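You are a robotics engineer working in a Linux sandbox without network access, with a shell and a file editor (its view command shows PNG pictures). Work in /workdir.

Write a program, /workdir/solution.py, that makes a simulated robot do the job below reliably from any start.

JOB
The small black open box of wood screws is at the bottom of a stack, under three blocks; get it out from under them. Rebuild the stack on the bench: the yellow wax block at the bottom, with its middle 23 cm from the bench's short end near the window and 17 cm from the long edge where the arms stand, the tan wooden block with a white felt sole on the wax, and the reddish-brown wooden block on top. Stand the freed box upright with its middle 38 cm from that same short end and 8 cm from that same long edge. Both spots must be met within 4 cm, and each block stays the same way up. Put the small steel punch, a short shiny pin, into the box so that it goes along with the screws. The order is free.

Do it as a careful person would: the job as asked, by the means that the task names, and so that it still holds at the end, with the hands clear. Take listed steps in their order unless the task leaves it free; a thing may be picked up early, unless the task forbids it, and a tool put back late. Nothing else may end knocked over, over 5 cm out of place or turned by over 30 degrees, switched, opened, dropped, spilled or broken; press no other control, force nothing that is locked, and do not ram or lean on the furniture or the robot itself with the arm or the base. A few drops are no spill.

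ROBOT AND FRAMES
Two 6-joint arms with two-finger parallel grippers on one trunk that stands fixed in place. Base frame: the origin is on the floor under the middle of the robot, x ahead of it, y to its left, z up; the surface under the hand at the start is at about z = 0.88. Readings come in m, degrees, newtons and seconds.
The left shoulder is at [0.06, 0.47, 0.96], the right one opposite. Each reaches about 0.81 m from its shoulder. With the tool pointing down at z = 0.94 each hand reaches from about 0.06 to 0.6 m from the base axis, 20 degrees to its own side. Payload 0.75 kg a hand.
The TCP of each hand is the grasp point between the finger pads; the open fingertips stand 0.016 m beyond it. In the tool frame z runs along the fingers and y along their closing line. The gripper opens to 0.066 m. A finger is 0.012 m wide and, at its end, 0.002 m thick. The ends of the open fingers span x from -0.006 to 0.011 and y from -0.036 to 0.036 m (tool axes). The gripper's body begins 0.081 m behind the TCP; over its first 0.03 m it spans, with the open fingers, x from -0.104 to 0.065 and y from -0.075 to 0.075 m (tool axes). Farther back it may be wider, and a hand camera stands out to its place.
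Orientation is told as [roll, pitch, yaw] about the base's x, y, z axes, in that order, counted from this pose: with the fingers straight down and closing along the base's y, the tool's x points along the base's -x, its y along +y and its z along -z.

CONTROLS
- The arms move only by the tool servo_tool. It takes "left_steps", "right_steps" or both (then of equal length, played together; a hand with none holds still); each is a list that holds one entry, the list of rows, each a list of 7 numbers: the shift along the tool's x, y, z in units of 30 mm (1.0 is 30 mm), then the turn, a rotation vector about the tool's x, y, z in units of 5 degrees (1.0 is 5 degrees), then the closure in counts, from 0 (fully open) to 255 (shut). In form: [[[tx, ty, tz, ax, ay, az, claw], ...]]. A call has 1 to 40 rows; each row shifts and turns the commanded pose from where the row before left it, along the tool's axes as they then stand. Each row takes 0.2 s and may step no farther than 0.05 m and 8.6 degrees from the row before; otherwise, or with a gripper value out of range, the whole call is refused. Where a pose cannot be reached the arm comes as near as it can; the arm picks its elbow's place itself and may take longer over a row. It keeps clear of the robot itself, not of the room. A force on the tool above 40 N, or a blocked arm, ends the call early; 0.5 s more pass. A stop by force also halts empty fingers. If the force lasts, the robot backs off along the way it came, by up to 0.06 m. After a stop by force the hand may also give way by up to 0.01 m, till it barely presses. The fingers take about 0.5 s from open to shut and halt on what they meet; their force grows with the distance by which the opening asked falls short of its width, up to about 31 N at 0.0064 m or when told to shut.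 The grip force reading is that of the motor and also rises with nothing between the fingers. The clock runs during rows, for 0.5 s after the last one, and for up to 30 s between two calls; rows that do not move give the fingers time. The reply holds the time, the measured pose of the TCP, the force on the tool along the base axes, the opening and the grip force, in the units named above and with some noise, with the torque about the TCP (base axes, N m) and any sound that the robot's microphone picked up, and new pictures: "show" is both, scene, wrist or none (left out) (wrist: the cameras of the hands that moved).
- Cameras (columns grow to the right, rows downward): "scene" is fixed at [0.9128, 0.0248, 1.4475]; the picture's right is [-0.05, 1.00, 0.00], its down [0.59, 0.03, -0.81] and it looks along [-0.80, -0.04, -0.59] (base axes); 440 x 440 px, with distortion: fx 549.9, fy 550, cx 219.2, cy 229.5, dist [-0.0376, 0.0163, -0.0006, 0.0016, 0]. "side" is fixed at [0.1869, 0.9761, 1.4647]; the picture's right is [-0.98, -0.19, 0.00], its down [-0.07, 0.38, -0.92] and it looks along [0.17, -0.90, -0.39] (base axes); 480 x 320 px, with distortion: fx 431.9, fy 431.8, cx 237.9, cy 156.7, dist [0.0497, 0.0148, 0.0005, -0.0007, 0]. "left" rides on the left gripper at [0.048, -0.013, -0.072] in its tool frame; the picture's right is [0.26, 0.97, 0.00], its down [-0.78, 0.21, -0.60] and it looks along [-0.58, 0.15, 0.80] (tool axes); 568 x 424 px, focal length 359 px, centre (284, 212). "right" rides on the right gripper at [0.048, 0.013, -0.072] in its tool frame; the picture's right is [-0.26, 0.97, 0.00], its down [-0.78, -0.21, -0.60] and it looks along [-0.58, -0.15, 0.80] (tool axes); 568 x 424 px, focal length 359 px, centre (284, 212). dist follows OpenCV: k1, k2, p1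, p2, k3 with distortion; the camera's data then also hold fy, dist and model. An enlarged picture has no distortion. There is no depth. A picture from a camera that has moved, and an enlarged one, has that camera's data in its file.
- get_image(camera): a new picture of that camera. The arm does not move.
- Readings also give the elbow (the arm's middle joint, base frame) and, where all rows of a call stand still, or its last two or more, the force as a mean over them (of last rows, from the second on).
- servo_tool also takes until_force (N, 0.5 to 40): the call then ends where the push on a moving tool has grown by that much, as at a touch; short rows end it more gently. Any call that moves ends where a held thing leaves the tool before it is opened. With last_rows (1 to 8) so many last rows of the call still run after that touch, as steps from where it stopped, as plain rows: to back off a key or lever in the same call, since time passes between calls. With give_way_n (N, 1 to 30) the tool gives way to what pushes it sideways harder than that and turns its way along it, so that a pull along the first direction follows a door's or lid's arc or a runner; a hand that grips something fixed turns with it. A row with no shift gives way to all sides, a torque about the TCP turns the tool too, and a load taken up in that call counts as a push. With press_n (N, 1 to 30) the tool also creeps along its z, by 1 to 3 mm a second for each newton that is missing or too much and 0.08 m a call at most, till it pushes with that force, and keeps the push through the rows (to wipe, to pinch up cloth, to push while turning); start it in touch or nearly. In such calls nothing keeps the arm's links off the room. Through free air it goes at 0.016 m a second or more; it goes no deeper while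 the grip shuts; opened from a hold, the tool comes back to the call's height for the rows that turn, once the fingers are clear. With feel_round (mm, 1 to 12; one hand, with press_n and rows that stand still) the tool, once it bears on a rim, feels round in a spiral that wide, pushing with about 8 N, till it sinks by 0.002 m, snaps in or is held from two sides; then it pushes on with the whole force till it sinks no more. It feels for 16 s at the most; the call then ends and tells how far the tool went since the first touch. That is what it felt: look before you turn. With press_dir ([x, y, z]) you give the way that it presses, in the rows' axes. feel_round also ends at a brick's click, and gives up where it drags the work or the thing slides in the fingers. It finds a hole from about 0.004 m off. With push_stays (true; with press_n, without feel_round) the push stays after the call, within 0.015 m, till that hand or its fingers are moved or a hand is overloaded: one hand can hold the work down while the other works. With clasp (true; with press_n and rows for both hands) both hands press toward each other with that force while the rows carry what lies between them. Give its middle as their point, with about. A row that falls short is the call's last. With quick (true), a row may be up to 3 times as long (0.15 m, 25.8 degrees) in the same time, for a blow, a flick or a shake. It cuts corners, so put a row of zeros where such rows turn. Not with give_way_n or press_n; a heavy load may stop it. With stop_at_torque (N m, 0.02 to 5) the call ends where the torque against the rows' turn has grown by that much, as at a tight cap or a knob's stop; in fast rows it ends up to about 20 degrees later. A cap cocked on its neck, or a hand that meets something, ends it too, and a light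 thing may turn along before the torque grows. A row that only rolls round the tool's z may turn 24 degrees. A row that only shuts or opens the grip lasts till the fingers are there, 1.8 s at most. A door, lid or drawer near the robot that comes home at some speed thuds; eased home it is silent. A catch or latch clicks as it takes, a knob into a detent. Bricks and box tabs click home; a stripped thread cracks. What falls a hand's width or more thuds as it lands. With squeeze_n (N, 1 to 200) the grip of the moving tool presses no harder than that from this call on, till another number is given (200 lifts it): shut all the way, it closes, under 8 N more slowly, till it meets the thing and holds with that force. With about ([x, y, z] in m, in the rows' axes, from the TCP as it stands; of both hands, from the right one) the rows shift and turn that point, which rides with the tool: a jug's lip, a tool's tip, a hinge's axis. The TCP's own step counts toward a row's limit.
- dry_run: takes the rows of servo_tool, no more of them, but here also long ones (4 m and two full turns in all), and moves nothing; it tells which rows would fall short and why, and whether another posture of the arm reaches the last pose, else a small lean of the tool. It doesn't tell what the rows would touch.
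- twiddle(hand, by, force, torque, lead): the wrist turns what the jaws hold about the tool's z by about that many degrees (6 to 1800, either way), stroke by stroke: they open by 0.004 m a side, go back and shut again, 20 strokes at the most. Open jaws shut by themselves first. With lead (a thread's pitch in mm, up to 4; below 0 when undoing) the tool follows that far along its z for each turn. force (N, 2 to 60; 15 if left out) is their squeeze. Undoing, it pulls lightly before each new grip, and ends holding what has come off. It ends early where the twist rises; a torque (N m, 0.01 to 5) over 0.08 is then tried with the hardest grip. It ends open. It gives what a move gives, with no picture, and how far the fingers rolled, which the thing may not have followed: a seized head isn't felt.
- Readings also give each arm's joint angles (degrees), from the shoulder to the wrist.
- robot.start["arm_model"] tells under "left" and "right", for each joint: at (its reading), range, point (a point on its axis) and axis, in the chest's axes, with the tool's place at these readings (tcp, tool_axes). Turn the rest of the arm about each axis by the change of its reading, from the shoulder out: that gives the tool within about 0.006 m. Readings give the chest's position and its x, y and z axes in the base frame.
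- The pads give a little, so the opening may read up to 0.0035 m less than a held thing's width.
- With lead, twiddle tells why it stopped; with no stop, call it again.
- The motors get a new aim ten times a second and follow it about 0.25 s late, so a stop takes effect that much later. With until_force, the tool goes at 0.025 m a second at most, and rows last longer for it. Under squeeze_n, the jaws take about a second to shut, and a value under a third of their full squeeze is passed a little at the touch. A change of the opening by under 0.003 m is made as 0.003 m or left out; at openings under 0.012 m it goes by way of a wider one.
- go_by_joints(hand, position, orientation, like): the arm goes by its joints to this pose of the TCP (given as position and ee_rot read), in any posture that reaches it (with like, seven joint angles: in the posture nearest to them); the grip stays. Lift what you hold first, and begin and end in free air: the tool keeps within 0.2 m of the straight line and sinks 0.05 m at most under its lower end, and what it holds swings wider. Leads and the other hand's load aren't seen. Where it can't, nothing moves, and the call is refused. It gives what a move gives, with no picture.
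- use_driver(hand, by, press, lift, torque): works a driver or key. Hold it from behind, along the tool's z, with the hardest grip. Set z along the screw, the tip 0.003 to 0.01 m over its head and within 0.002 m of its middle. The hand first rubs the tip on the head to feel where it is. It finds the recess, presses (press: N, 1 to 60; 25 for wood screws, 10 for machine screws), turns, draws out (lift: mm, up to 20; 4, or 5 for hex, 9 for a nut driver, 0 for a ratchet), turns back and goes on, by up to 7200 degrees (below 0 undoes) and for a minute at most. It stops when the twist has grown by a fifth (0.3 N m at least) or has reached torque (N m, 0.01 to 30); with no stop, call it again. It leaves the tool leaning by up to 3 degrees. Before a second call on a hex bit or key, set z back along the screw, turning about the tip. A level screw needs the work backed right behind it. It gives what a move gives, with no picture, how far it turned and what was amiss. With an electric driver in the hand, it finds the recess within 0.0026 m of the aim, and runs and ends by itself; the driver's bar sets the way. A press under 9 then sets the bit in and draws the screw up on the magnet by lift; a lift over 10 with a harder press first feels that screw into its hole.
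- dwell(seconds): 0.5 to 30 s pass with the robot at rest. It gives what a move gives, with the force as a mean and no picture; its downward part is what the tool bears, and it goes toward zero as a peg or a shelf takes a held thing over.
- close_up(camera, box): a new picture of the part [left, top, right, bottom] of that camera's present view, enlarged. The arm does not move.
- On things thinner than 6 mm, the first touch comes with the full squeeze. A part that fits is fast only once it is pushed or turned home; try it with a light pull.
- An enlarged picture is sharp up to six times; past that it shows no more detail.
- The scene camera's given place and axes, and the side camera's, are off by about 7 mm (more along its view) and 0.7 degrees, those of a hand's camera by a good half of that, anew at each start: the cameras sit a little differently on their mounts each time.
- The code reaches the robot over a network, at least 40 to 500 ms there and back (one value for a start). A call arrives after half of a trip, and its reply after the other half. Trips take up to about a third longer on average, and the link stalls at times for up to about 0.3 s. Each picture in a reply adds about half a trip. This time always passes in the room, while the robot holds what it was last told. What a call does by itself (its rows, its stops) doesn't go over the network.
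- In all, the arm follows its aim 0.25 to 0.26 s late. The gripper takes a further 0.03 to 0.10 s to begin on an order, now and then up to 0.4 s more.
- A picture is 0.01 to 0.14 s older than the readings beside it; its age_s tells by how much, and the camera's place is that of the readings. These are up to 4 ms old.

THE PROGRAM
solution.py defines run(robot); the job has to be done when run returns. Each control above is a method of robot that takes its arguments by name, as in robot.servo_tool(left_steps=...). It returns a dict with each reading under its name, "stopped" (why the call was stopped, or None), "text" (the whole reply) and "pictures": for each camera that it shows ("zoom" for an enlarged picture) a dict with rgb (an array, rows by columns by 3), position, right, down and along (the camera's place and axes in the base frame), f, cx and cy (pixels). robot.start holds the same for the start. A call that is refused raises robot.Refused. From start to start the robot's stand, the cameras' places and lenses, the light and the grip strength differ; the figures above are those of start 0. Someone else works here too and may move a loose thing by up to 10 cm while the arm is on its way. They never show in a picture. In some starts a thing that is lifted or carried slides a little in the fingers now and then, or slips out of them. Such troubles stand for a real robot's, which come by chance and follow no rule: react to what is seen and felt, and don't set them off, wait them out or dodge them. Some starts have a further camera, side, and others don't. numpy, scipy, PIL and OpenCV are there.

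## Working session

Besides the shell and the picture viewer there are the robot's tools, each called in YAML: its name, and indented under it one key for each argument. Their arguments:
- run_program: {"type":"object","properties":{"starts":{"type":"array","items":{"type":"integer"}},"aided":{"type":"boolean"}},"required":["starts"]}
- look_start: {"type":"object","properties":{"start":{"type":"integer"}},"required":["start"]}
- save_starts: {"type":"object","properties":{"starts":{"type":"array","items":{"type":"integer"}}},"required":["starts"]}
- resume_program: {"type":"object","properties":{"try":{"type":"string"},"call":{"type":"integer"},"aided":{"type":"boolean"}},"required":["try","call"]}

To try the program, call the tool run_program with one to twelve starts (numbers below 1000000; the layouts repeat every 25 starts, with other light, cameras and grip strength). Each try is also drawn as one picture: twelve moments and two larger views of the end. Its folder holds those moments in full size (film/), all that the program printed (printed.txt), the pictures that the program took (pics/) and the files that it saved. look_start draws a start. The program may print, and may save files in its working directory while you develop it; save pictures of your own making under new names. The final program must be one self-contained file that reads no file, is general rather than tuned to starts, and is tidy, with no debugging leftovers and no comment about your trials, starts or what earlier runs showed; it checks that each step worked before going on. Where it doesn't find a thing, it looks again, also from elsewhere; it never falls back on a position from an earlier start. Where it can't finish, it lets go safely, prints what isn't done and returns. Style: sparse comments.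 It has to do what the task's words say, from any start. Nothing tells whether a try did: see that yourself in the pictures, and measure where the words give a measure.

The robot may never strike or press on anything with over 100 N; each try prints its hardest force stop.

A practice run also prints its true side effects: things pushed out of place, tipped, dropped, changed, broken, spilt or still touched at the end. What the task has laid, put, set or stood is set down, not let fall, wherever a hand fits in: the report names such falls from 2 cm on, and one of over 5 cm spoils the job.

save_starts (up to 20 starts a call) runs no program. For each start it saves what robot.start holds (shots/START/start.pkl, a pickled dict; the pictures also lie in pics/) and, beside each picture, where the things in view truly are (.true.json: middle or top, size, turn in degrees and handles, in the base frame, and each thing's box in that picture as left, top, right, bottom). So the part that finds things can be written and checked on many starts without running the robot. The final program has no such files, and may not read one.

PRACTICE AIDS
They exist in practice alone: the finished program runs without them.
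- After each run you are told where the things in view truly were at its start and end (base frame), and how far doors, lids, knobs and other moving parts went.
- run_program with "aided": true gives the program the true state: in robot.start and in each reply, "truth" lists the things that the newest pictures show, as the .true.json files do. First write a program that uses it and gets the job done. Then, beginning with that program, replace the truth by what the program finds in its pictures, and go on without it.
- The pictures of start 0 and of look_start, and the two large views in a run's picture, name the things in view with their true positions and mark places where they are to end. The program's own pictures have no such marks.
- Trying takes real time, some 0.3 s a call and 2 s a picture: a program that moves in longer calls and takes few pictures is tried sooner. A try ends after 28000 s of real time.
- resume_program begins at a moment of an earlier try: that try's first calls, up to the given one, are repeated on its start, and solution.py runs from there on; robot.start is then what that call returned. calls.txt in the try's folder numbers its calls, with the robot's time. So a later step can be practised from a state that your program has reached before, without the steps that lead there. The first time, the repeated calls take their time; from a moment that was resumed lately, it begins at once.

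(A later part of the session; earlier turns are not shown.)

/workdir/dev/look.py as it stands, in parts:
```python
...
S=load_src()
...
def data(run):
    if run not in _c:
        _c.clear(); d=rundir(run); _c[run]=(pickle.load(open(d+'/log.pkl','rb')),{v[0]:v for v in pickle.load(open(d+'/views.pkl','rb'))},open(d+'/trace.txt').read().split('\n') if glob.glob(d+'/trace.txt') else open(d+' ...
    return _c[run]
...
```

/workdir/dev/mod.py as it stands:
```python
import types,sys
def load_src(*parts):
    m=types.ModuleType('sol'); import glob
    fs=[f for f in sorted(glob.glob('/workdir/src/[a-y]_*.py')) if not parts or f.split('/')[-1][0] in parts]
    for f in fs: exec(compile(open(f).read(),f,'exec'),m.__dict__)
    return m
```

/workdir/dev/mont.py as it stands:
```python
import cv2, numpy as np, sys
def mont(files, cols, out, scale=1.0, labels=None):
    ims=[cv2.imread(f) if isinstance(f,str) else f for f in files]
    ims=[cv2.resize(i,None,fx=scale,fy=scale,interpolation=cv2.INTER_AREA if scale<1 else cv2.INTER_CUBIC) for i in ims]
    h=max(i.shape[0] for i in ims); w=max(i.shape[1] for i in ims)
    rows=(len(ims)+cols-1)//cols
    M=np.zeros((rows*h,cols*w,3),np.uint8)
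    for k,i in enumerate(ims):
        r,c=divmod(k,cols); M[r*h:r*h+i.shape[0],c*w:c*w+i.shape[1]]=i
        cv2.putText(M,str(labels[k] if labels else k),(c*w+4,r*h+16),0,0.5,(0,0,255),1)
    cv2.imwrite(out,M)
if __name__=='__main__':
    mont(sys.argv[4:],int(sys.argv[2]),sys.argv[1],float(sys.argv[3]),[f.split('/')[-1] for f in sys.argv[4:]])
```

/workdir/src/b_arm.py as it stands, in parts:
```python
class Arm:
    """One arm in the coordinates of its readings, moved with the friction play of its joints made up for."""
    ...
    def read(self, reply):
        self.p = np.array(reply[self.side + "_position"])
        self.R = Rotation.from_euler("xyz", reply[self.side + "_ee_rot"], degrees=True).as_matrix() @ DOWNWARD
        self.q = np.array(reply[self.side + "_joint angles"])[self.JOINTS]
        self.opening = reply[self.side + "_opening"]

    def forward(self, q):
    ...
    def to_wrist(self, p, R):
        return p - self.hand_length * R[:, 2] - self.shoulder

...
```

```bash
cd /workdir/dev && python - <<'E'
from look import *
import types
np.set_printoptions(precision=2)
for run,lo,hi in(('012_start23',106,121),('012_start30',110,123),('012_start21',104,116)):
    (st,L),V,_=data(run); a=S.Arm(types.SimpleNamespace(start=st),'left'); q0=a.q
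    for i in range(lo,hi+1):
        if L[i-1][0]=='get_image': continue
        r=L[i-1][2]; a.read(r); J=a.forward(a.q)[2]; F=np.array(r['left_wrist_force']); T=np.array(r['left_torque'])
        w=a.to_wrist(a.p,a.R)+a.shoulder; Jw=J[:3,:3]+np.cross(J[3:,:3].T,w-a.p).T
        print(i,'s %.3f z %.0f'%(np.linalg.norm(w-a.shoulder),a.p[2]*1000),'dq',(a.q-q0).round(1),'F',F,'T',T,'tw',(Jw.T@F),'tt',(J[:3,:3].T@F),'STOP' if r['stopped'] else ''); q0=a.q
E
```

```text
106 s 0.561 z 955 dq [  -1.9   29.4   -6.8  -39.   -41.3 -170.5] F [ 0.1 -0.5 -8.1] T [-0.16 -0.18 -0.24] tw [0.1  4.46 2.39] tt [0.16 4.93 2.86] 
108 s 0.561 z 957 dq [ 0.  -0.2 -0.1  0.   0.   0.2] F [ 4.6 -8.8 -5.6] T [-0.04 -0.1  -0.14] tw [0.42 4.49 1.3 ] tt [1.6  3.39 0.19] 
109 s 0.551 z 923 dq [-0.3  1.2  4.6 -1.8 -5.   3. ] F [ 1.9 -2.8  6. ] T [0.24 0.2  0.24] tw [-0.06 -2.86 -1.98] tt [ 0.32 -3.78 -2.91] 
110 s 0.553 z 920 dq [ 0.1  0.7 -0.8  0.   0.5 -0.1] F [-12.4  22.8  -1.5] T [-0.19 -0.14 -0.2 ] tw [-0.92 -2.04  2.17] tt [-3.96  1.95  6.16] 
111 s 0.553 z 920 dq [ 0.   0.   0.  -0.1 -0.1  0. ] F [-0.8  2.2  5. ] T [0.23 0.51 0.22] tw [-0.27 -2.96 -1.31] tt [-0.56 -2.96 -1.31] 
112 s 0.556 z 925 dq [ 0.3  0.1 -1.6  1.7  2.4 -2.1] F [ -0.9   3.3 -14.3] T [ 0.02 -0.25 -0.19] tw [-0.54  7.4   4.4 ] tt [-0.97  8.81  5.82] 
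113 s 0.558 z 932 dq [-0.2 -0.1 -1.  -0.3  0.  -0.2] F [  0.   -0.6 -14.1] T [-0.07  0.04 -0.19] tw [0.17 7.74 4.14] tt [0.25 8.61 5.01] 
114 s 0.558 z 932 dq [ 0.   0.   0.3 -0.4 -0.1  0.5] F [ 18.8 -31.5  -7.6] T [0.41 0.23 0.22] tw [0.48 8.61 0.22] tt [ 4.69  3.6  -4.79] 
115 s 0.554 z 923 dq [ 0.6 -0.4  1.9 -0.1  0.4  0.4] F [-14.3  21.7  -5.8] T [ 0.04 -0.19 -0.15] tw [0.44 0.13 3.33] tt [-2.47  4.44  7.65] STOP
116 s 0.556 z 928 dq [ 0.1  0.1 -1.2  0.6  1.8 -1.5] F [-8.4 13.5 -4.3] T [ 0.   -0.2  -0.19] tw [0.05 0.41 2.17] tt [-1.75  3.1   4.86] STOP
117 s 0.558 z 932 dq [ 0.1  0.  -0.9  0.4  1.5 -1.1] F [-11.1  17.6  -6.4] T [ 0.02 -0.22 -0.18] tw [0.16 0.86 2.98] tt [-2.2   4.42  6.54] STOP
118 s 0.558 z 933 dq [ 0.2 -0.1 -0.2  0.2  1.  -0.5] F [-16.1  24.7  -7.4] T [ 0.02 -0.19 -0.16] tw [0.53 0.26 3.69] tt [-2.81  5.21  8.64] STOP
119 s 0.560 z 940 dq [ 0.1 -0.2 -0.8  0.   1.  -0.7] F [-14.2  23.6  -8.4] T [ 0.   -0.22 -0.19] tw [-0.02  0.88  3.75] tt [-3.21  5.57  8.44] STOP
120 s 0.560 z 941 dq [-0.1  0.   0.1 -0.8 -1.   0.8] F [ 4.6 -8.1 -1.7] T [0.19 0.17 0.09] tw [0.14 2.17 0.07] tt [ 1.25  0.84 -1.25] 
121 s 0.560 z 939 dq [ 0.   0.   0.3  0.5 -0.5  0.3] F [ 1.3  0.1 -3. ] T [ 0.1   0.   -0.08] tw [-0.63  1.71  0.86] tt [-0.63  1.79  0.94] 
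110 s 0.566 z 958 dq [  -0.9   32.   -11.5  -39.5  -38.4 -167.2] F [ 17.1 -27.2   0. ] T [0.12 0.11 0.17] tw [-0.29  4.74 -1.02] tt [ 3.42 -0.06 -5.82] 
112 s 0.565 z 958 dq [ 0.  -0.1  0.2 -0.1  0.   0. ] F [ 16.  -26.3   1.4] T [0.08 0.19 0.11] tw [-0.04  3.77 -1.42] tt [ 3.56 -0.91 -6.1 ] 
113 s 0.557 z 927 dq [-0.2  1.1  4.1 -1.3 -5.6  3.1] F [ 2.2 -4.2  5.9] T [0.19 0.23 0.22] tw [ 0.17 -2.67 -2.02] tt [ 0.73 -3.78 -3.12] 
114 s 0.557 z 926 dq [-0.1  0.   0.1 -0.2 -0.3  0.2] F [ 0.7 -2.7  5.8] T [0.02 0.36 0.15] tw [ 0.44 -2.85 -1.86] tt [ 0.81 -3.65 -2.66] 
115 s 0.561 z 932 dq [ 0.1  0.  -1.7  1.7  2.6 -2.4] F [ -1.8   3.5 -13.8] T [-0.04 -0.22 -0.22] tw [-0.16  7.06  4.28] tt [-0.62  8.54  5.77] 
116 s 0.561 z 934 dq [ 0.   0.  -0.1 -0.1 -0.4  0.1] F [  5.6 -11.4 -11.4] T [0.38 0.24 0.25] tw [0.63 7.81 2.73] tt [2.14 6.65 1.58] 
117 s 0.560 z 932 dq [-0.1 -0.1  0.3  0.3 -0.4 -0.1] F [-2.2  3.5 -2.5] T [ 0.04 -0.2  -0.19] tw [0.03 0.85 0.95] tt [-0.43  1.65  1.74] STOP
118 s 0.560 z 931 dq [ 0.4  0.   0.1  0.3  1.1 -0.7] F [-15.4  25.7  -7.2] T [-0.01 -0.22 -0.21] tw [-0.05  0.24  3.69] tt [-3.42  5.27  8.72] STOP
119 s 0.560 z 932 dq [ 0.2 -0.1 -0.2  0.1  0.7 -0.7] F [-11.9  19.   -6.9] T [ 0.11 -0.19 -0.1 ] tw [0.25 0.96 3.17] tt [-2.25  4.81  7.03] STOP
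120 s 0.563 z 938 dq [ 0.2  0.  -1.1  0.2  1.1 -0.4] F [-6.5  8.7 -4.6] T [ 0.08 -0.22 -0.16] tw [0.62 1.1  1.85] tt [-0.53  3.03  3.78] STOP
121 s 0.563 z 941 dq [ 0.2 -0.1 -0.5  0.3  0.4 -0.3] F [-7.2 12.9 -5.1] T [-0.02 -0.21 -0.22] tw [-0.19  0.81  2.13] tt [-1.88  3.38  4.7 ] STOP
122 s 0.563 z 940 dq [0.1 0.  0.1 0.1 0.1 0. ] F [-15.7  24.5  -9.5] T [ 0.01 -0.28 -0.22] tw [0.62 1.3  4.05] tt [-2.59  6.34  9.09] STOP
123 s 0.563 z 942 dq [-0.1  0.   0.1 -1.  -0.6  1.3] F [  6.6 -11.   -0.1] T [0.37 0.28 0.24] tw [-0.06  1.76 -0.52] tt [ 1.41 -0.17 -2.45] 
104 s 0.378 z 944 dq [  -1.9  -16.7   69.4  -51.8  -64.1 -150.8] F [  8.8 -14.9  -8.5] T [0.52 0.11 0.35] tw [ 0.05  5.3  -0.55] tt [ 2.07  3.3  -2.55] 
105 s 0.325 z 945 dq [ 0.7 -9.8 12.5 -2.5 -1.5  4. ] F [  8.3 -13.2  -7.1] T [0.47 0.07 0.34] tw [-0.15  4.18 -0.87] tt [ 1.64  2.35 -2.7 ] 
106 s 0.323 z 938 dq [ 0.1  1.2  0.4 -0.6 -0.1  0.9] F [ 0.3 -0.8  1.4] T [0.35 0.08 0.24] tw [ 0.04 -0.31 -0.49] tt [ 0.15 -0.52 -0.7 ] 
107 s 0.318 z 923 dq [-0.1  1.6  1.  -1.2 -1.5  2. ] F [-0.6 -2.7 -0.1] T [ 0.52 -0.17  0.23] tw [ 0.56  0.26 -0.36] tt [ 0.91 -0.04 -0.65] 
108 s 0.319 z 923 dq [ 0.   0.4 -0.2 -0.7  0.   1. ] F [-5.6  9.7 -3.2] T [ 0.03  0.18 -0.06] tw [-0.02 -0.29  2.85] tt [-1.34  1.58  4.72] 
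109 s 0.318 z 922 dq [ 0.1  0.1  0.3 -1.6 -0.3  1.3] F [ 0.5 -2.3 11.9] T [0.41 0.17 0.4 ] tw [ 0.22 -3.3  -3.2 ] tt [ 0.53 -4.4  -4.29] 
110 s 0.317 z 922 dq [ 0.   0.   0.2 -0.3 -0.2  0.4] F [-4.2 -3.  16.1] T [ 0.57 -0.37  0.35] tw [ 1.53 -4.73 -3.83] tt [ 1.92 -5.85 -4.95] 
111 s 0.315 z 922 dq [ 0.   0.   0.3 -1.2 -0.5  1.1] F [-6.7  0.7 21.8] T [0.48 0.09 0.45] tw [ 1.61 -6.89 -4.28] tt [ 1.5  -7.78 -5.17] 
112 s 0.315 z 922 dq [ 0.  -0.1  0.2 -0.3 -0.2  0.1] F [-1.  -7.4  9.9] T [0.49 0.19 0.42] tw [ 1.36 -2.3  -3.42] tt [ 2.37 -3.82 -4.94] 
113 s 0.313 z 921 dq [ 0.   0.   0.2 -0.1 -0.1  1. ] F [ 1.4 -3.6  3.6] T [ 0.24 -0.02  0.26] tw [ 0.18 -0.66 -1.56] tt [ 0.67 -1.45 -2.36] 
114 s 0.345 z 1000 dq [  0.   -8.9  -7.   10.8   8.3 -15.5] F [-0.3 -0.6 -8.9] T [-0.27 -0.12 -0.32] tw [0.16 2.66 2.39] tt [0.25 3.25 2.98] 
115 s 0.345 z 1002 dq [ 0.  -0.2 -0.1  0.1  0.2 -0.3] F [ 1.3 -2.9 -6.9] T [-0.24 -0.11 -0.33] tw [0.1  2.6  1.51] tt [0.5  2.64 1.56] 
116 s 0.380 z 996 dq [ -0.8   3.8  -8.2  17.7   1.9 -22.6] F [-6.5  9.2 -3.4] T [-0.3  -0.17 -0.22] tw [ 0.26 -1.21  2.08] tt [-0.63  0.91  4.19] 
```

```bash
cd /workdir/dev && python - <<'E'
from look import *
import types,os
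for d in sorted(glob.glob('/workdir/runs/01[12]*')):
    run=os.path.basename(d)
    (st,L),V,_=data(run); out=run[1:]+' '+str([round(t['centre'][k],2) for t in st['truth'][:1] for k in(0,1)])
    for side in('left','right'):
        a=S.Arm(types.SimpleNamespace(start=st),side); R=[]
        for i,(n,k,r) in enumerate(L):
            if side+'_steps' not in k: continue
            a.read(r); w=a.to_wrist(a.p,a.R); s=np.linalg.norm(w); F=np.array(r[side+'_wrist_force'])
            R.append((s,abs(F@w/s),abs(F@w/s)*np.sqrt(1-(s/0.615)**2)))
        R=np.array(R); out+=' | %s smax %.3f Fmax %.0f fric %.1f'%(side[0],R[:,0].max(),R[:,1].max(),np.percentile(R[:,2],95))
    print(out)
E
```

```text
11_start17 [0.43, -0.02] | l smax 0.574 Fmax 26 fric 9.8 | r smax 0.570 Fmax 25 fric 11.2
11_start18 [0.43, 0.03] | l smax 0.578 Fmax 27 fric 10.7 | r smax 0.591 Fmax 37 fric 11.9
11_start21 [0.48, -0.02] | l smax 0.595 Fmax 32 fric 11.1 | r smax 0.592 Fmax 34 fric 12.1
11_start23 [0.48, -0.02] | l smax 0.593 Fmax 28 fric 11.3 | r smax 0.590 Fmax 29 fric 10.9
11_start24 [0.43, -0.02] | l smax 0.579 Fmax 28 fric 11.1 | r smax 0.569 Fmax 27 fric 12.0
11_start25 [0.48, 0.03] | l smax 0.578 Fmax 29 fric 11.1 | r smax 0.597 Fmax 37 fric 11.8
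11_start26 [0.43, 0.03] | l smax 0.539 Fmax 22 fric 11.6 | r smax 0.582 Fmax 32 fric 12.6
11_start28 [0.48, 0.03] | l smax 0.590 Fmax 32 fric 11.4 | r smax 0.599 Fmax 36 fric 11.2
12_start21 [0.48, -0.02] | l smax 0.594 Fmax 29 fric 10.6 | r smax 0.592 Fmax 34 fric 12.2
12_start23 [0.48, -0.02] | l smax 0.593 Fmax 34 fric 12.5 | r smax 0.594 Fmax 31 fric 10.4
12_start29 [0.43, 0.03] | l smax 0.565 Fmax 25 fric 10.4 | r smax 0.584 Fmax 34 fric 12.7
12_start30 [0.48, -0.02] | l smax 0.589 Fmax 36 fric 12.2 | r smax 0.588 Fmax 34 fric 12.4
12_start31 [0.48, 0.03] | l smax 0.576 Fmax 30 fric 12.2 | r smax 0.598 Fmax 37 fric 11.3
12_start32 [0.43, 0.03] | l smax 0.571 Fmax 30 fric 12.3 | r smax 0.580 Fmax 32 fric 11.5
12_start33 [0.43, -0.02] | l smax 0.596 Fmax 39 fric 12.5 | r smax 0.569 Fmax 24 fric 11.3
12_start34 [0.48, 0.03] | l smax 0.580 Fmax 28 fric 11.5 | r smax 0.598 Fmax 36 fric 11.3
```

```bash
cd /workdir; wc -l src/*.py; cat mk.sh; cat src/a_head.py src/b_arm.py
```

```text
   60 src/a_head.py
  102 src/b_arm.py
  106 src/c_sight.py
  256 src/d_things.py
  114 src/e_hand.py
  469 src/f_job.py
  147 src/z_record.py
 1254 total
#!/bin/sh
cd /workdir
if [ "$1" = final ]; then cat src/[a-y]_*.py > solution.py; else cat src/[a-z]_*.py > solution.py; fi
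python -m py_compile solution.py && wc -l solution.py
"""Frees the box of screws, rebuilds the stack of blocks, stands the box on its spot and puts the punch in it."""
import cv2
import numpy as np
from scipy.spatial.transform import Rotation

UP = np.array([0.0, 0.0, 1.0])
DOWNWARD = np.diag([-1.0, 1.0, -1.0])
FULL_OPEN = 0.066
BENCH_TOP = 0.88
# From the bench's long edge by the arms, and from its short end by the window on the robot's right.
STACK_SPOT = (0.17, 0.23)
BOX_SPOT = (0.08, 0.38)


class Trouble(Exception):
    pass


def rod(v):
    return cv2.Rodrigues(np.asarray(v, float))[0]


def rotvec(R):
    return Rotation.from_matrix(R).as_rotvec()


def rot_z(degrees):
    return rod(UP * np.radians(degrees))


def angle(R):
    return np.degrees(np.linalg.norm(rotvec(R)))


def bearing(v):
    return np.degrees(np.arctan2(v[1], v[0]))


def wrapped(degrees, period=360):
    return (degrees + period / 2) % period - period / 2


def unit(v):
    return v / np.linalg.norm(v, axis=-1, keepdims=True)


def apart(a, b):
    return np.linalg.norm(a[:2] - b[:2])


def leaning(heading, lean):
    """Tool axes with the fingers leaning toward the heading and the camera on the leading side."""
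    return rot_z(heading) @ rod([0, -np.radians(lean), 0]) @ DOWNWARD @ rot_z(180)


def line(start, end, step):
    """The poses on the straight way from one pose to another."""
    turn = start[1].T @ end[1]
    n = int(max(1, np.ceil(np.linalg.norm(end[0] - start[0]) / step), np.ceil(angle(turn) / 6)))
    return [(start[0] + (end[0] - start[0]) * k / n, start[1] @ rod(rotvec(turn) * k / n)) for k in range(1, n + 1)]


class Arm:
    """One arm in the coordinates of its readings, moved with the friction play of its joints made up for."""

    JOINTS = [0, 1, 3, 4, 5, 6]
    PLAY = np.array([0.13, 1.1, 0.45, 0.2, 0.25, 0.25])
    SAG = np.array([0.05, -1.1, -0.35, 0.0, 0.0, 0.0])
    FINE = np.array([0.04, 0.08, 0.1, 0.1, 0.1, 0.1])
    REACH = 0.597

    def __init__(self, robot, side):
        self.robot, self.side = robot, side
        model, chest = robot.start["arm_model"][side], np.array(robot.start["chest position"])
        self.joint_axes = unit(np.array(model["axis"])[self.JOINTS])
        self.joint_points = np.array(model["point"])[self.JOINTS] + chest
        self.zero = np.array(model["at"])[self.JOINTS]
        self.limits = np.array(model["range"])[self.JOINTS]
        self.tcp0 = np.array(model["tcp"]) + chest
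        self.axes0 = Rotation.from_matrix(np.array(model["tool_axes"]).T).as_matrix()
        self.shoulder = self.joint_points[1]
        self.hand_length = np.linalg.norm(self.tcp0 - self.joint_points[4])
        self.claw = 0
        # How far the command has to lie from each joint to turn it down, and up.
        self.lag = np.array([self.SAG - self.PLAY, self.SAG + self.PLAY])
        self.read(robot.start)
        self.aim = (self.p, self.R)

    def read(self, reply):
        self.p = np.array(reply[self.side + "_position"])
        self.R = Rotation.from_euler("xyz", reply[self.side + "_ee_rot"], degrees=True).as_matrix() @ DOWNWARD
        self.q = np.array(reply[self.side + "_joint angles"])[self.JOINTS]
        self.opening = reply[self.side + "_opening"]

    def forward(self, q):
        R, t, axes, points = np.eye(3), np.zeros(3), [], []
        for axis, point, turned in zip(self.joint_axes, self.joint_points, np.radians(q - self.zero)):
            axes.append(R @ axis)
            points.append(R @ point + t)
            turn = rod(axis * turned)
            t, R = R @ (point - turn @ point) + t, R @ turn
        p = R @ self.tcp0 + t
        return p, R @ self.axes0, np.c_[np.cross(axes, p - np.array(points)), axes].T

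    def inverse(self, p, R, q):
        for _ in range(25):
            at, axes, J = self.forward(q)
            error = np.r_[p - at, rotvec(R @ axes.T)]
            if np.abs(error).max() < 3e-5:
                break
            q = q + np.clip(np.degrees(np.linalg.solve(J.T @ J + 1e-6 * np.eye(6), J.T @ error)), -15, 15)
        return q

    def to_wrist(self, p, R):
        return p - self.hand_length * R[:, 2] - self.shoulder

    def posture(self, p, R):
        """The joint angles that reach a pose with the elbow up."""
        q = np.array([bearing(self.to_wrist(p, R)) * self.joint_axes[0, 2], 20, 70, 0, 80, 0])
        q[5] = bearing(self.forward(q)[1].T @ R[:, 0]) * (self.joint_axes[5] @ self.axes0[:, 2])
        return wrapped(self.inverse(p, R, q))

    def allows(self, q, margin):
        return np.all((q > self.limits[:, 0] + margin) & (q < self.limits[:, 1] - margin))

    def play(self, rows, **options):
        """Runs the rows; tells whether they all ran."""
        for first in range(0, len(rows), 40):
            reply = self.robot.servo_tool(**{self.side + "_steps": [rows[first:first + 40]]}, **options)
            self.read(reply)
            if reply["stopped"] or "out of reach" in reply["text"]:
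                self.aim = (self.p, self.R)
                return False
        return True

    def follow(self, poses, learn):
        q = self.inverse(self.p, self.R, self.q)
        low, high = self.lag
        side = np.clip(2 * (self.inverse(*self.aim, q) - q - low) / (high - low) - 1, -1, 1)
        rows, run = [], np.zeros(6)
        for pose in poses:
            ahead = self.inverse(*pose, q)
            side = np.clip(side + 2 * (ahead - q) / self.FINE, -1, 1)
            run = np.where((ahead - q) * run > 0, run, 0) + ahead - q
            q = ahead
            for p, R in line(self.aim, self.forward(q + low + (high - low) * (side + 1) / 2)[:2], 0.045):
                rows.append([*(self.aim[1].T @ (p - self.aim[0]) / 0.03),
                             *(np.degrees(rotvec(self.aim[1].T @ R)) / 5), self.claw])
                self.aim = (p, R)
        if not self.play(rows + [[0] * 6 + [self.claw]]):
            return False
        if learn:
            miss = np.clip(q - self.inverse(self.p, self.R, q), -1.5, 1.5)
            low, high = low + 0.8 * miss * (run < -self.FINE), high + 0.8 * miss * (run > self.FINE)
            half = np.clip((high - low) / 2, 0.5 * self.PLAY, 1.5 * self.PLAY)
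            self.lag = (low + high) / 2 + np.array([-half, half])
        return True

    def fingers(self, width, **options):
        self.claw = int(round(255 * np.clip(1 - width / FULL_OPEN, 0, 1)))
        self.play([[0] * 6 + [self.claw]] * 3, **options)
        return self.opening
```

```bash
cd /workdir; cat src/e_hand.py
```

```text
class Hand(Arm):
    """An arm with its camera, in the room's coordinates: its readings put right by what it has seen."""

    def __init__(self, robot, side, heading, lean):
        super().__init__(robot, side)
        self.watching = leaning(heading, lean)
        self.twist, self.shift = np.eye(3), np.zeros(3)
        picture = robot.start["pictures"][side]
        axes = np.array([picture["right"], picture["down"], picture["along"]]).T
        self.told_mount = (self.R.T @ (picture["position"] - self.p), self.R.T @ axes)
        self.mount, self.mount_fit = measure_mount(picture, self.told_mount, self.opening)
        self.load, self.bare_lag = None, self.lag

    @property
    def at(self):
        return self.p + self.shift

    @property
    def axes(self):
        return self.twist @ self.R

    def as_read(self, p, R):
        return p - self.shift, self.twist.T @ R

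    def look(self):
        picture = self.robot.get_image(camera=self.side)["pictures"][self.side]
        if self.mount_fit < 0.7 and self.opening > 0.06:
            self.mount, self.mount_fit = max((self.mount, self.mount_fit), measure_mount(
                picture, self.told_mount, self.opening), key=lambda measured: measured[1])
        return View(picture, (self.at, self.axes), self.mount, self.opening)

    def stretch(self, p, R):
        return np.linalg.norm(self.to_wrist(*self.as_read(p, R)))

    def reaches(self, p, R):
        return self.stretch(p, R) < self.REACH - 0.002 and self.allows(self.posture(*self.as_read(p, R)), 5)

    def glides(self, poses):
        """Whether the arm gets through these poses without running into a joint's end."""
        q = self.q
        for pose in poses:
            q = self.inverse(*self.as_read(*pose), q)
            if not self.allows(q, 1):
                return False
        return True

    def in_reach(self, p, R, back=None):
        """The place itself, or else the nearest one within reach that lies back from it."""
        back = unit((self.shoulder - p) * [1, 1, 0]) if back is None else back
        return next((p + d * back for d in np.arange(0, 0.4, 0.001) if self.stretch(p + d * back, R) < self.REACH), p)

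    def go(self, poses, step=0.02, learn=True):
        ends = [(self.p, self.R)] + [self.as_read(*pose) for pose in poses]
        return self.follow([pose for a, b in zip(ends, ends[1:]) for pose in line(a, b, step)], learn)

    def settle(self, p, R, within=0.0015):
        for _ in range(3):
            if np.linalg.norm(self.at - p) < within and angle(self.axes.T @ R) < 2:
                break
            if not self.go([(p, R)], 0.01):
                return False
        return True

    def swing(self, p, R):
        p, R = self.as_read(p, R)
        orientation = Rotation.from_matrix(R @ DOWNWARD.T).as_euler("xyz", degrees=True)
        reply = self.robot.go_by_joints(hand=self.side, position=list(p), orientation=list(orientation),
                                        like=list(np.insert(self.posture(p, R), 2, 0.0)))
        self.read(reply)
        self.aim = (self.p, self.R) if reply["stopped"] else (p, R)
        return not reply["stopped"]

    def touch_down(self, p, R, beyond=0.02):
        """Lowers the hand through p till it stalls, then takes the push off; tells whether it met something."""
        for height in np.arange(min(self.at[2] - p[2] - 0.004, 0.006), -beyond, -0.004):
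            before = self.at[2]
            if not self.go([(p + height * UP, R)], 0.006, learn=False):
                return True
            if self.at[2] - p[2] - height > 0.007 and before - self.at[2] < 0.0015:
                self.go([(self.at, self.axes)], learn=False)
                return True
        return False

    def outline(self, opening):
        """Points all over the underside of the fingers, the gripper's body and the camera, in the tool frame."""
        fingers = [[x, y, 0.016 - depth] for depth in np.linspace(0, 0.072, 13)
                   for x in (-0.006 - 0.3 * depth, 0.011 + 0.3 * depth) for y in (0, 0.003 + 0.44 * depth)]
        body = [[x, y, -0.081] for x in np.linspace(-0.104, 0.065, 8) for y in np.linspace(-0.075, 0.075, 7)]
        camera = [[x, y, z] for x, z in ((0.035, -0.06), (0.065, -0.055)) for y in (-0.035, 0, 0.035)]
        return np.vstack([*both_fingers(np.array(fingers), opening), body, camera])

    def grasp(self, thing, width, squeeze):
        """Shuts the fingers on a thing; tells whether they stopped at about its width."""
        self.fingers(0, squeeze_n=squeeze)
        if width[0] < self.opening < width[1]:
            self.load, self.bare_lag = thing, self.lag
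            self.note_load()
        return self.load is not None

    def note_load(self):
        self.hold = (self.axes.T @ (self.load.centre - self.at), self.axes.T @ self.load.axes, self.opening)

    def holds(self):
        """Whether the load is still in the fingers; its place follows the hand."""
        self.load.centre, self.load.axes = self.at + self.axes @ self.hold[0], self.axes @ self.hold[1]
        return self.opening > max(0.001, self.hold[2] - 0.008)

    def release(self, width):
        self.fingers(width)
        if self.load:
            self.lag = self.bare_lag
        self.load = None
```

```bash
cd /workdir; head -c 29000 src/f_job.py
```

```text
class Job:
    def __init__(self, robot):
        self.right, self.left = Hand(robot, "right", 90, 37), Hand(robot, "left", -10, 33)
        self.wax = Block("wax block", [0.070, 0.048, 0.024], 0.003, waxy)
        self.tan = Block("tan block", [0.080, 0.056, 0.024], 0.003, tan, stands_out=0.0)
        self.red = Block("reddish-brown block", [0.085, 0.045, 0.017], 0.0005, reddish, trust=0.25)
        self.box = Box("box", [0.112, 0.072, 0.052], rim=[0.097, 0.058])
        self.punch = Pin("punch", [0.053, 0.013, 0.010])
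        self.pile = [self.wax, self.tan, self.red, self.box]
        self.things = self.pile + [self.punch]
        self.working = None
        self.corner, self.bench_yaw = None, 0.0
        self.to_do = ["rebuild the stack", "stand the box on its spot", "put the punch into the box"]

    # Moving

    def placed_things(self, *but):
        return [thing for thing in self.things if thing.centre is not None and thing not in but]

    def headroom(self, points, margin, *but):
        """How far the points are above the things under them."""
        room = np.inf
        for thing in self.placed_things(*but):
            half = thing.size[:2] / 2 if thing.seen else thing.size[0] / 2
            over = np.all(abs((points - thing.centre) @ rot_z(thing.yaw))[:, :2] < half + margin, axis=1)
            room = min(room, np.min(points[over, 2] - thing.top, initial=np.inf))
        return room

    def travel(self, hand, p, R):
        """Takes the hand to a pose, more slowly after a stop; tells whether its load came along."""
        self.use(hand)
        step = 0.007 if hand.load is self.box else 0.02
        for attempt in range(5):
            arrived = self.move_over(hand, hand.in_reach(p, R), R, step / (1 + attempt))
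            if hand.load and not hand.holds():
                return False
            if arrived:
                return True
        raise Trouble(f"the {hand.side} arm is held up on its way")

    def move_over(self, hand, p, R, step):
        """Moves the hand and its load just high enough over whatever stands in the way."""
        points = hand.outline(hand.opening)
        if hand.load:
            points = np.vstack([points, hand.hold[0] + hand.load.underside() @ hand.hold[1].T])
        way = [(hand.at, hand.axes)] + line((hand.at, hand.axes), (p, R), 0.015)
        if not hand.glides([(hand.in_reach(at, axes), axes) for at, axes in way[1:]]):
            high = max([1.05] + [thing.top + 0.11 for thing in self.placed_things(hand.load)])
            raised = hand.in_reach(np.r_[hand.at[:2], max(high, hand.at[2])], hand.axes)
            above = hand.in_reach(np.r_[p[:2], max(high, p[2])], R)
            return hand.go([(raised, hand.axes)], step) and hand.swing(above, R) and hand.go([(p, R)], step)
        heights = []
        for at, axes in way:
            world = at + points @ axes.T
            room = min(self.headroom(world, 0.015, hand.load), world[:, 2].min() - BENCH_TOP)
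            heights.append(at[2] + max(0.0, 0.014 - room))
        heights = np.minimum(np.maximum.accumulate(heights), np.maximum.accumulate(heights[::-1])[::-1])
        poses = [(hand.in_reach(np.r_[at[:2], z], axes), axes) for (at, axes), z in zip(way, heights)]
        if apart(hand.at, p) < 0.015 and angle(hand.axes.T @ R) < 8:
            poses = []
        return hand.go(poses[int(heights[0] <= hand.at[2]):] + [(p, R)], step)

    def hover(self, hand, p, R):
        if self.travel(hand, p, R):
            hand.settle(p, R, 0.003)
        return hand.holds()

    def rise(self, hand, by):
        back = np.cross(hand.axes[:, 1], UP)
        return hand.go([(hand.in_reach(hand.at + by * UP, hand.axes, unit(back)), hand.axes)], 0.01)

    def use(self, hand):
        if hand is not self.working:
            self.park(self.left if hand is self.right else self.right)
            self.working = hand

    def park(self, hand):
        rest = np.array([0.29, 0.6 * hand.shoulder[1], 1.11])
        if np.linalg.norm(hand.at - rest) > 0.04:
            self.working = hand
            self.travel(hand, rest, hand.axes if hand.at[2] > 1.1 else hand.watching)

    def hand_for(self, place):
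        return self.right if self.right.stretch(place, self.right.watching) < Arm.REACH + 0.01 else self.left

    # Seeing

    def track(self, hand, thing, view=None):
        """Looks for a thing close to where it should be, and notes where it is."""
        expected = thing.seen and not view
        view = view or hand.look()
        if thing is self.punch:
            return self.spot_punch(view, thing.centre, 0.035, thing.yaw + np.arange(-24, 25, 3))
        turns = np.arange(-12, 13, 4) if thing.seen else np.arange(-90, 90, 5)
        tops = thing.top + np.arange(-0.015, 0.016, 0.005)
        found = thing.best_fit(view, thing.guesses(view, thing.centre, 0.03, tops, thing.yaw + turns, 4), expected)
        if found:
            centre, axes = found
            tilt = np.cross(axes[:, 2], UP)
            if thing is not hand.load and np.linalg.norm(tilt) < 0.13:
                turn = rod(tilt * thing.trust * ramp(np.linalg.norm(centre - view.position), 0.26, 0.18))
                hand.twist = turn @ hand.twist
                centre, axes = hand.at + turn @ (centre - hand.at), rot_z(bearing(axes[:, 0]))
            thing.centre, thing.axes, thing.seen = centre, axes, True
            if thing is not hand.load:
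                self.note_pile(thing)
        return bool(found)

    def note_pile(self, top):
        """Takes the things not yet seen to lie under the one on top of them."""
        below = self.pile[self.pile.index(top):]
        for upper, lower in zip(below, below[1:]):
            centre = upper.centre - UP * (upper.size[2] + lower.size[2]) / 2
            if lower.seen or lower.centre is not None and np.linalg.norm(lower.centre - centre) > 0.025:
                break
            lower.centre = centre

    def spot_punch(self, view, around, radius, yaws):
        for thing in self.placed_things(self.punch):
            view.hide(cv2.convexHull(np.float32(view.project(thing.corners())))[:, 0], 2)
        level = np.r_[around[:2], BENCH_TOP + self.punch.size[2] / 2]
        score, centre, axes = self.punch.spot(view, level, radius, yaws)
        if score > 0.45:
            self.punch.centre, self.punch.axes, self.punch.seen = centre, axes, True
        return score > 0.45

    def scan(self, hand, thing, view, tops):
        """Looks for a thing all over the picture."""
        around = view.on_level(view.K[:2, 2] - [0, 40], BENCH_TOP)
        if thing is self.punch:
            return self.spot_punch(view, around, 0.18, np.arange(0, 180, 6))
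        tops = [top + d for top in tops for d in (-0.01, 0, 0.01)]
        before = thing.centre, thing.axes, thing.seen
        for _, thing.centre, thing.axes in thing.guesses(view, around, 0.17, tops, np.arange(0, 180, 6), 3):
            thing.seen = True
            if self.track(hand, thing, view):
                return True
        thing.centre, thing.axes, thing.seen = before
        return False

    def views_round(self, place, height):
        """Pictures from above the bench, taken ever farther from a place."""
        spots = [np.array([x, y, height]) for x in (0.34, 0.43, 0.50) for y in np.arange(-0.24, 0.25, 0.1)]
        for spot in sorted(spots, key=lambda spot: apart(spot, place)):
            hand = self.right if spot[1] < 0.0 else self.left
            self.travel(hand, spot, hand.watching)
            yield hand, hand.look()

    def search(self, thing):
        last = thing.centre if thing.centre is not None else self.box.centre
        others = self.placed_things(thing, self.punch)
        tops = {round(top + thing.size[2], 2) for top in [BENCH_TOP] + [other.top for other in others]}
        for hand, view in self.views_round(last, max([1.04] + [other.top + 0.08 for other in others])):
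            if self.scan(hand, thing, view, tops):
                return
        raise Trouble(f"the {thing.name} can't be found")

    def inspect(self, thing, hand=None):
        """Looks at a thing from straight above, and searches for it if it isn't there."""
        for _ in range(3):
            if thing.centre is not None:
                eye = hand or self.hand_for(thing.centre)
                over = np.r_[thing.centre[:2], thing.top + 0.062] - 0.02 * np.cross(UP, eye.watching[:, 1])
                points = over + eye.outline(FULL_OPEN) @ eye.watching.T
                self.travel(eye, over + max(0.0, 0.03 - self.headroom(points, 0.02)) * UP, eye.watching)
                if self.track(eye, thing):
                    return
            self.search(thing)
        raise Trouble(f"the {thing.name} can't be made out from close by")

    def find_pile(self):
        for hand, view in self.views_round(np.array([0.43, -0.03]), 1.1):
            for k, thing in enumerate(self.pile[:3]):
                if self.scan(hand, thing, view, [BENCH_TOP + sum(lower.size[2] for lower in self.pile[k:])]):
                    return self.inspect(thing)
        raise Trouble("the stack can't be found")

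    def find_corner(self):
        """Finds the bench's corner from high up, measures it from close by, and its long edge farther along."""
        hand, yaws = self.right, np.arange(-15, 15.1, 1.5)
        for x, y in ((0.32, -0.3), (0.27, -0.4), (0.38, -0.4), (0.3, -0.2), (0.32, -0.52)):
            self.travel(hand, np.array([x, y, 1.1]), hand.watching)
            score, corner, yaw = find_border(hand.look(), np.array([x, y, BENCH_TOP]), 0.2, yaws, True)
            if score < 0.7:
                continue
            self.travel(hand, corner + [0.02, 0.0, 0.1], hand.watching)
            score, corner, yaw = find_border(hand.look(), corner, 0.035, yaws, True)
            if score < 0.7:
                continue
            along = corner + rot_z(yaw) @ [0, 0.3, 0]
            self.travel(hand, along + [0.02, 0.0, 0.1], hand.watching)
            score, along, _ = find_border(hand.look(), along, 0.045, yaws, False)
            if score > 0.7:
                self.corner, self.bench_yaw = corner, bearing(along - corner) - 90
                return
        raise Trouble("the bench's corner can't be found")

    def spot(self, measures):
        return self.corner + rot_z(self.bench_yaw) @ [*measures, 0]

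    # Taking hold

    def choose(self, thing, options, opening):
        """The cheapest of the (cost, hand, place, axes) that is within reach and clear of the other things."""
        def cost(option):
            hand, p, R = option[1:]
            return option[0] + 600 * max(0.0, hand.stretch(p, R) - 0.56) + angle(hand.watching.T @ R) / 10
        for _, hand, p, R in sorted(options, key=cost):
            if hand.stretch(p, R) < hand.REACH:
                points = p + hand.outline(opening) @ R.T
                if self.headroom(points, 0.004, thing) > -0.003 and hand.reaches(p, R):
                    return hand, p, R
        return None

    def align(self, hand, thing, grip, height, within):
        """Brings the hand by sight to that height over its grip, which is told in the thing's axes."""
        def goal():
            p, R = thing.centre + thing.axes @ grip[0] + height * UP, thing.axes @ grip[1]
            return hand.in_reach(p, R, unit(np.cross(R[:, 1], UP))), R

        for attempt in range(4):
            if attempt == 0 and height > 0:
                self.travel(hand, *goal())
            elif attempt == 0:
                hand.go([goal()], 0.008)
            if attempt == 0 and hand.at[2] - goal()[0][2] > 0.011 and height == 0:
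                return False
            if attempt or height > 0:
                hand.settle(*goal(), within=min(within))
            if not self.track(hand, thing):
                return False
            p, R = goal()
            miss = abs((hand.at - p) @ rot_z(bearing(R[:, 1]) + 90)) / within
            if miss.max() < 1 and angle(hand.axes.T @ R) < 3.5:
                return True
        return miss.max() < 2

    def back_off(self, hand, width=FULL_OPEN):
        hand.release(width)
        self.rise(hand, 0.07)
        if width < FULL_OPEN:
            hand.fingers(FULL_OPEN)

    # The stack

    def take_block(self, block):
        tips = block.size[2] / 4
        options = []
        for turn in (0, 180, 8, -8, 172, 188):
            for lean in (35, 37, 39, 41, 28, 20, 10):
                R = block.axes @ leaning(turn, lean)
                p = block.centre + block.axes @ (rot_z(turn) @ [-0.008 * np.sin(np.radians(lean)), 0,
                                                                0.0165 + tips - block.size[2] / 2])
                options.append((abs(lean - 35) + 3 * abs(wrapped(turn, 180)), self.right, p, R))
        chosen = self.choose(block, options, FULL_OPEN)
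        if not chosen:
            raise Trouble(f"the {block.name} lies where it can't be gripped")
        hand, p, R = chosen
        grip = (block.axes.T @ (p - block.centre), block.axes.T @ R)
        if (self.align(hand, block, grip, 0.032, [0.005, 0.002, 0.007])
                and self.align(hand, block, grip, 0.0, [0.005, 0.004, 0.0025])
                and hand.grasp(block, block.size[1] + np.array([-0.005, 0.003]), 20)):
            return hand
        self.back_off(hand)
        return None

    def lay_block(self, hand, block, foot, yaw):
        """Carries the held block till the middle of its underside is at foot, and sets it down there."""
        for _ in range(4):
            offset, axes, _ = hand.hold
            lean = np.clip(np.degrees(np.arctan2(axes[0, 2], -axes[2, 2])), 0, 42)
            options = []
            for turn in range(0, 360, 10):
                R = leaning(yaw + turn, lean)
                p = np.r_[foot[:2] - (R @ offset)[:2], foot[2] - ((offset + block.underside() @ axes.T) @ R[2]).min()]
                options.append((abs(wrapped(turn, 180)), hand, p, R))
            chosen = self.choose(block, options, hand.opening)
            if not chosen:
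                raise Trouble(f"the {block.name} can't be brought to its place")
            _, p, R = chosen
            if not self.hover(hand, p + 0.016 * UP, R):
                return False
            if self.track(hand, block):
                hand.note_load()
            if apart(block.centre, foot) < 0.005:
                break
        hand.touch_down(p, R)
        return hand.holds()

    def restack(self, block, support):
        laid = False
        for _ in range(7):
            self.inspect(block)
            foot = np.r_[support.centre[:2], support.top] if support else self.spot(STACK_SPOT)
            if laid and apart(block.centre, foot) < 0.012 and abs(block.top - block.size[2] - foot[2]) < 0.012:
                return
            hand = self.take_block(block)
            if hand:
                laid = self.lay_block(hand, block, foot, support.yaw if support else self.bench_yaw + 90)
                self.back_off(hand)
        raise Trouble(f"the {block.name} won't stay in its place")

    # The box

    def carry_box(self, spot):
        box = self.box
        options = []
        for turn in (0, 180):
            for wall in (1, -1):
                for lean in (42, 36, 30, 22, 14):
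                    R = box.axes @ leaning(turn, lean)
                    p = box.centre + box.axes @ (rot_z(turn) @ [-0.005, wall * 0.0345, box.size[2] / 2 - 0.008])
                    there = np.r_[p[:2] + (spot - box.centre)[:2], p[2]]
                    for hand in (self.left, self.right):
                        if hand.reaches(there, R):
                            options.append((abs(lean - 42) + 100 * apart(p, hand.shoulder), hand, p, R))
        chosen = self.choose(box, options, 0.03)
        if not chosen:
            raise Trouble("the box stands where it can't be gripped")
        hand, p, R = chosen
        grip = (box.axes.T @ (p - box.centre), box.axes.T @ R)
        if not self.align(hand, box, grip, 0.04, [0.008, 0.004, 0.008]):
            return
        p, R = box.centre + box.axes @ grip[0], box.axes @ grip[1]
        hand.fingers(0.03)
        hand.go([(p, R)], 0.008)
        if hand.at[2] - p[2] < 0.012 and hand.settle(p, R, 0.0025) and hand.grasp(box, (0.001, 0.009), 200):
            there = np.r_[p[:2] + (spot - box.centre)[:2], p[2]]
            hand.settle(hand.in_reach(p + 0.016 * UP, R), R, 0.005)
            arrived = hand.holds() and self.hover(hand, there + 0.016 * UP, R)
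            hand.lag = hand.bare_lag
            if arrived:
                hand.touch_down(there, R)
                hand.holds()
            box.centre[2], box.axes = BENCH_TOP + box.size[2] / 2, rot_z(box.yaw)
        self.back_off(hand, 0.03)

    def stand_box(self, spot):
        for _ in range(6):
            self.inspect(self.box, self.left)
            if apart(self.box.centre, spot) < 0.012:
                return
            self.carry_box(spot)
        raise Trouble("the box won't stay on its spot")

    def match_hands(self):
        """Has both hands look at the box, so that the left one shares the right one's measures of the bench."""
        self.inspect(self.box, self.right)
        seen = self.box.centre
        self.inspect(self.box, self.left)
        if apart(seen, self.box.centre) < 0.035:
            difference = (seen - self.box.centre) * [1, 1, 0]
            self.left.shift = self.left.shift + difference
            self.box.centre = self.box.centre + difference

    # The punch

    def spot_beside_punch(self):
        """The box's own spot, or else the nearest one that leaves the fingers room round the punch."""
        def gap(spot):
            return (abs((self.punch.corners() - spot) @ self.box.axes) - self.box.size / 2)[:, :2].max(1).min()
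        steps = sorted(([x, y] for x in (0, 0.03, 0.06) for y in np.arange(0, 0.2, 0.03)), key=np.linalg.norm)
        return max((self.spot(np.add(BOX_SPOT, step)) for step in steps), key=lambda spot: min(gap(spot), 0.05))

    def take_punch(self):
        punch, opening = self.punch, 0.022
        options = [(abs(lean - 12) + abs(wrapped(turn, 180)) + 1000 * abs(along) + 15 * (hand is self.right), hand,
                    punch.centre + punch.axes @ [along, 0, 0.012], punch.axes @ leaning(turn, lean))
                   for turn in (0, 180, 15, -15, 165, 195) for lean in (12, 2, 22, 32)
                   for along in (0, 0.012, -0.012) for hand in (self.left, self.right)]
        chosen = self.choose(punch, options, opening)
        if not chosen:
            self.stand_box(self.spot_beside_punch())
            return None
        hand, p, R = chosen
        grip = (punch.axes.T @ (p - punch.centre), punch.axes.T @ R)
        clear = max(0.03, 0.01 - self.headroom(p + hand.outline(FULL_OPEN) @ R.T, 0.008, punch))
        if not self.align(hand, punch, grip, clear, [0.006, 0.003, 0.008]):
            return None
        hand.fingers(opening)
        hand.touch_down(punch.centre + punch.axes @ grip[0], punch.axes @ grip[1])
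        if hand.grasp(punch, (0.002, 0.015), 20):
            return hand
        self.back_off(hand, opening)
        return None

    def way_into_box(self, hand):
        """The pose on the box's floor that leaves the fingers and the punch the most room."""
        box, options = self.box, []
        points = np.vstack([hand.outline(0.01), hand.hold[0] + self.punch.underside() @ hand.hold[1].T])
        for turn in (0, 180, 12, -12, 168, 192, 25, -25):
            for lean in (4, 12, 20, 28, 34):
                R = leaning(turn, lean)
                inside = points @ R.T
                inside = inside[inside[:, 2] - inside[:, 2].min() < box.size[2] - 0.006]
                low, high = inside.min(0), inside.max(0)
                room = np.min(box.size[:2] - (high - low)[:2])
                p = box.centre + box.axes @ np.r_[-(low + high)[:2] / 2, 0.003 - box.size[2] / 2 - low[2]]
                if room > 0.006:
                    options.append((-2000 * room + angle(hand.axes.T @ box.axes @ R) / 10, hand, p, box.axes @ R))
        chosen = self.choose(box, options, 0.01)
        if not chosen:
            raise Trouble("the punch can't be brought into the box")
        return chosen[1:]

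    def lay_punch(self, hand):
        """Lays the held punch on the bottom of the box, or else back where it lay; tells whether it is in."""
        rim = (self.box.size[2] + 0.014) * UP
        p, R = self.way_into_box(hand)
        taken, believed = (hand.at, hand.axes), self.box.centre
        if self.hover(hand, p + rim, R) and self.box.glimpse(hand.look()):
            p = p + self.box.centre - believed
            hand.settle(p + rim, R, 0.003)
            hand.go([(p + 0.02 * UP, R)], 0.008, learn=False)
            hand.touch_down(p, R)
            if hand.holds() and hand.at[2] - p[2] < 0.015:
                hand.go([(hand.at + 0.005 * UP, R)], learn=False)
                return True
        if hand.holds() and self.hover(hand, taken[0] + 0.016 * UP, taken[1]):
            hand.touch_down(*taken)
        return False

    def stow_punch(self):
        self.inspect(self.punch, self.left)
        self.stand_box(self.spot_beside_punch())
        for _ in range(7):
            self.inspect(self.punch, self.left)
            hand = self.take_punch()
            if hand:
                laid = self.lay_punch(hand)
                self.back_off(hand, 0.011)
                if laid:
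                    self.punch.centre = None
                    return
                self.inspect(self.box, hand)
        raise Trouble("the punch won't go into the box")

    # The whole job

    def do(self):
        self.find_pile()
        self.find_corner()
        for block, support in ((self.wax, None), (self.tan, self.wax), (self.red, self.tan)):
            self.restack(block, support)
        self.to_do.remove("rebuild the stack")
        self.match_hands()
        self.stow_punch()
        self.to_do.remove("put the punch into the box")
        self.stand_box(self.spot(BOX_SPOT))
        self.to_do.remove("stand the box on its spot")

    def clear_hands(self):
        hand = self.working
        if hand and hand.load:
            hand.touch_down(hand.at, hand.axes, 0.15)
            self.back_off(hand, hand.opening + 0.01)
        if hand:
            self.park(hand)


def run(robot):
    job = Job(robot)
    try:
        job.do()
    except (Trouble, robot.Refused) as trouble:
        print(f"Not done: {'; '.join(job.to_do)} ({trouble}).")
    job.clear_hands()
```

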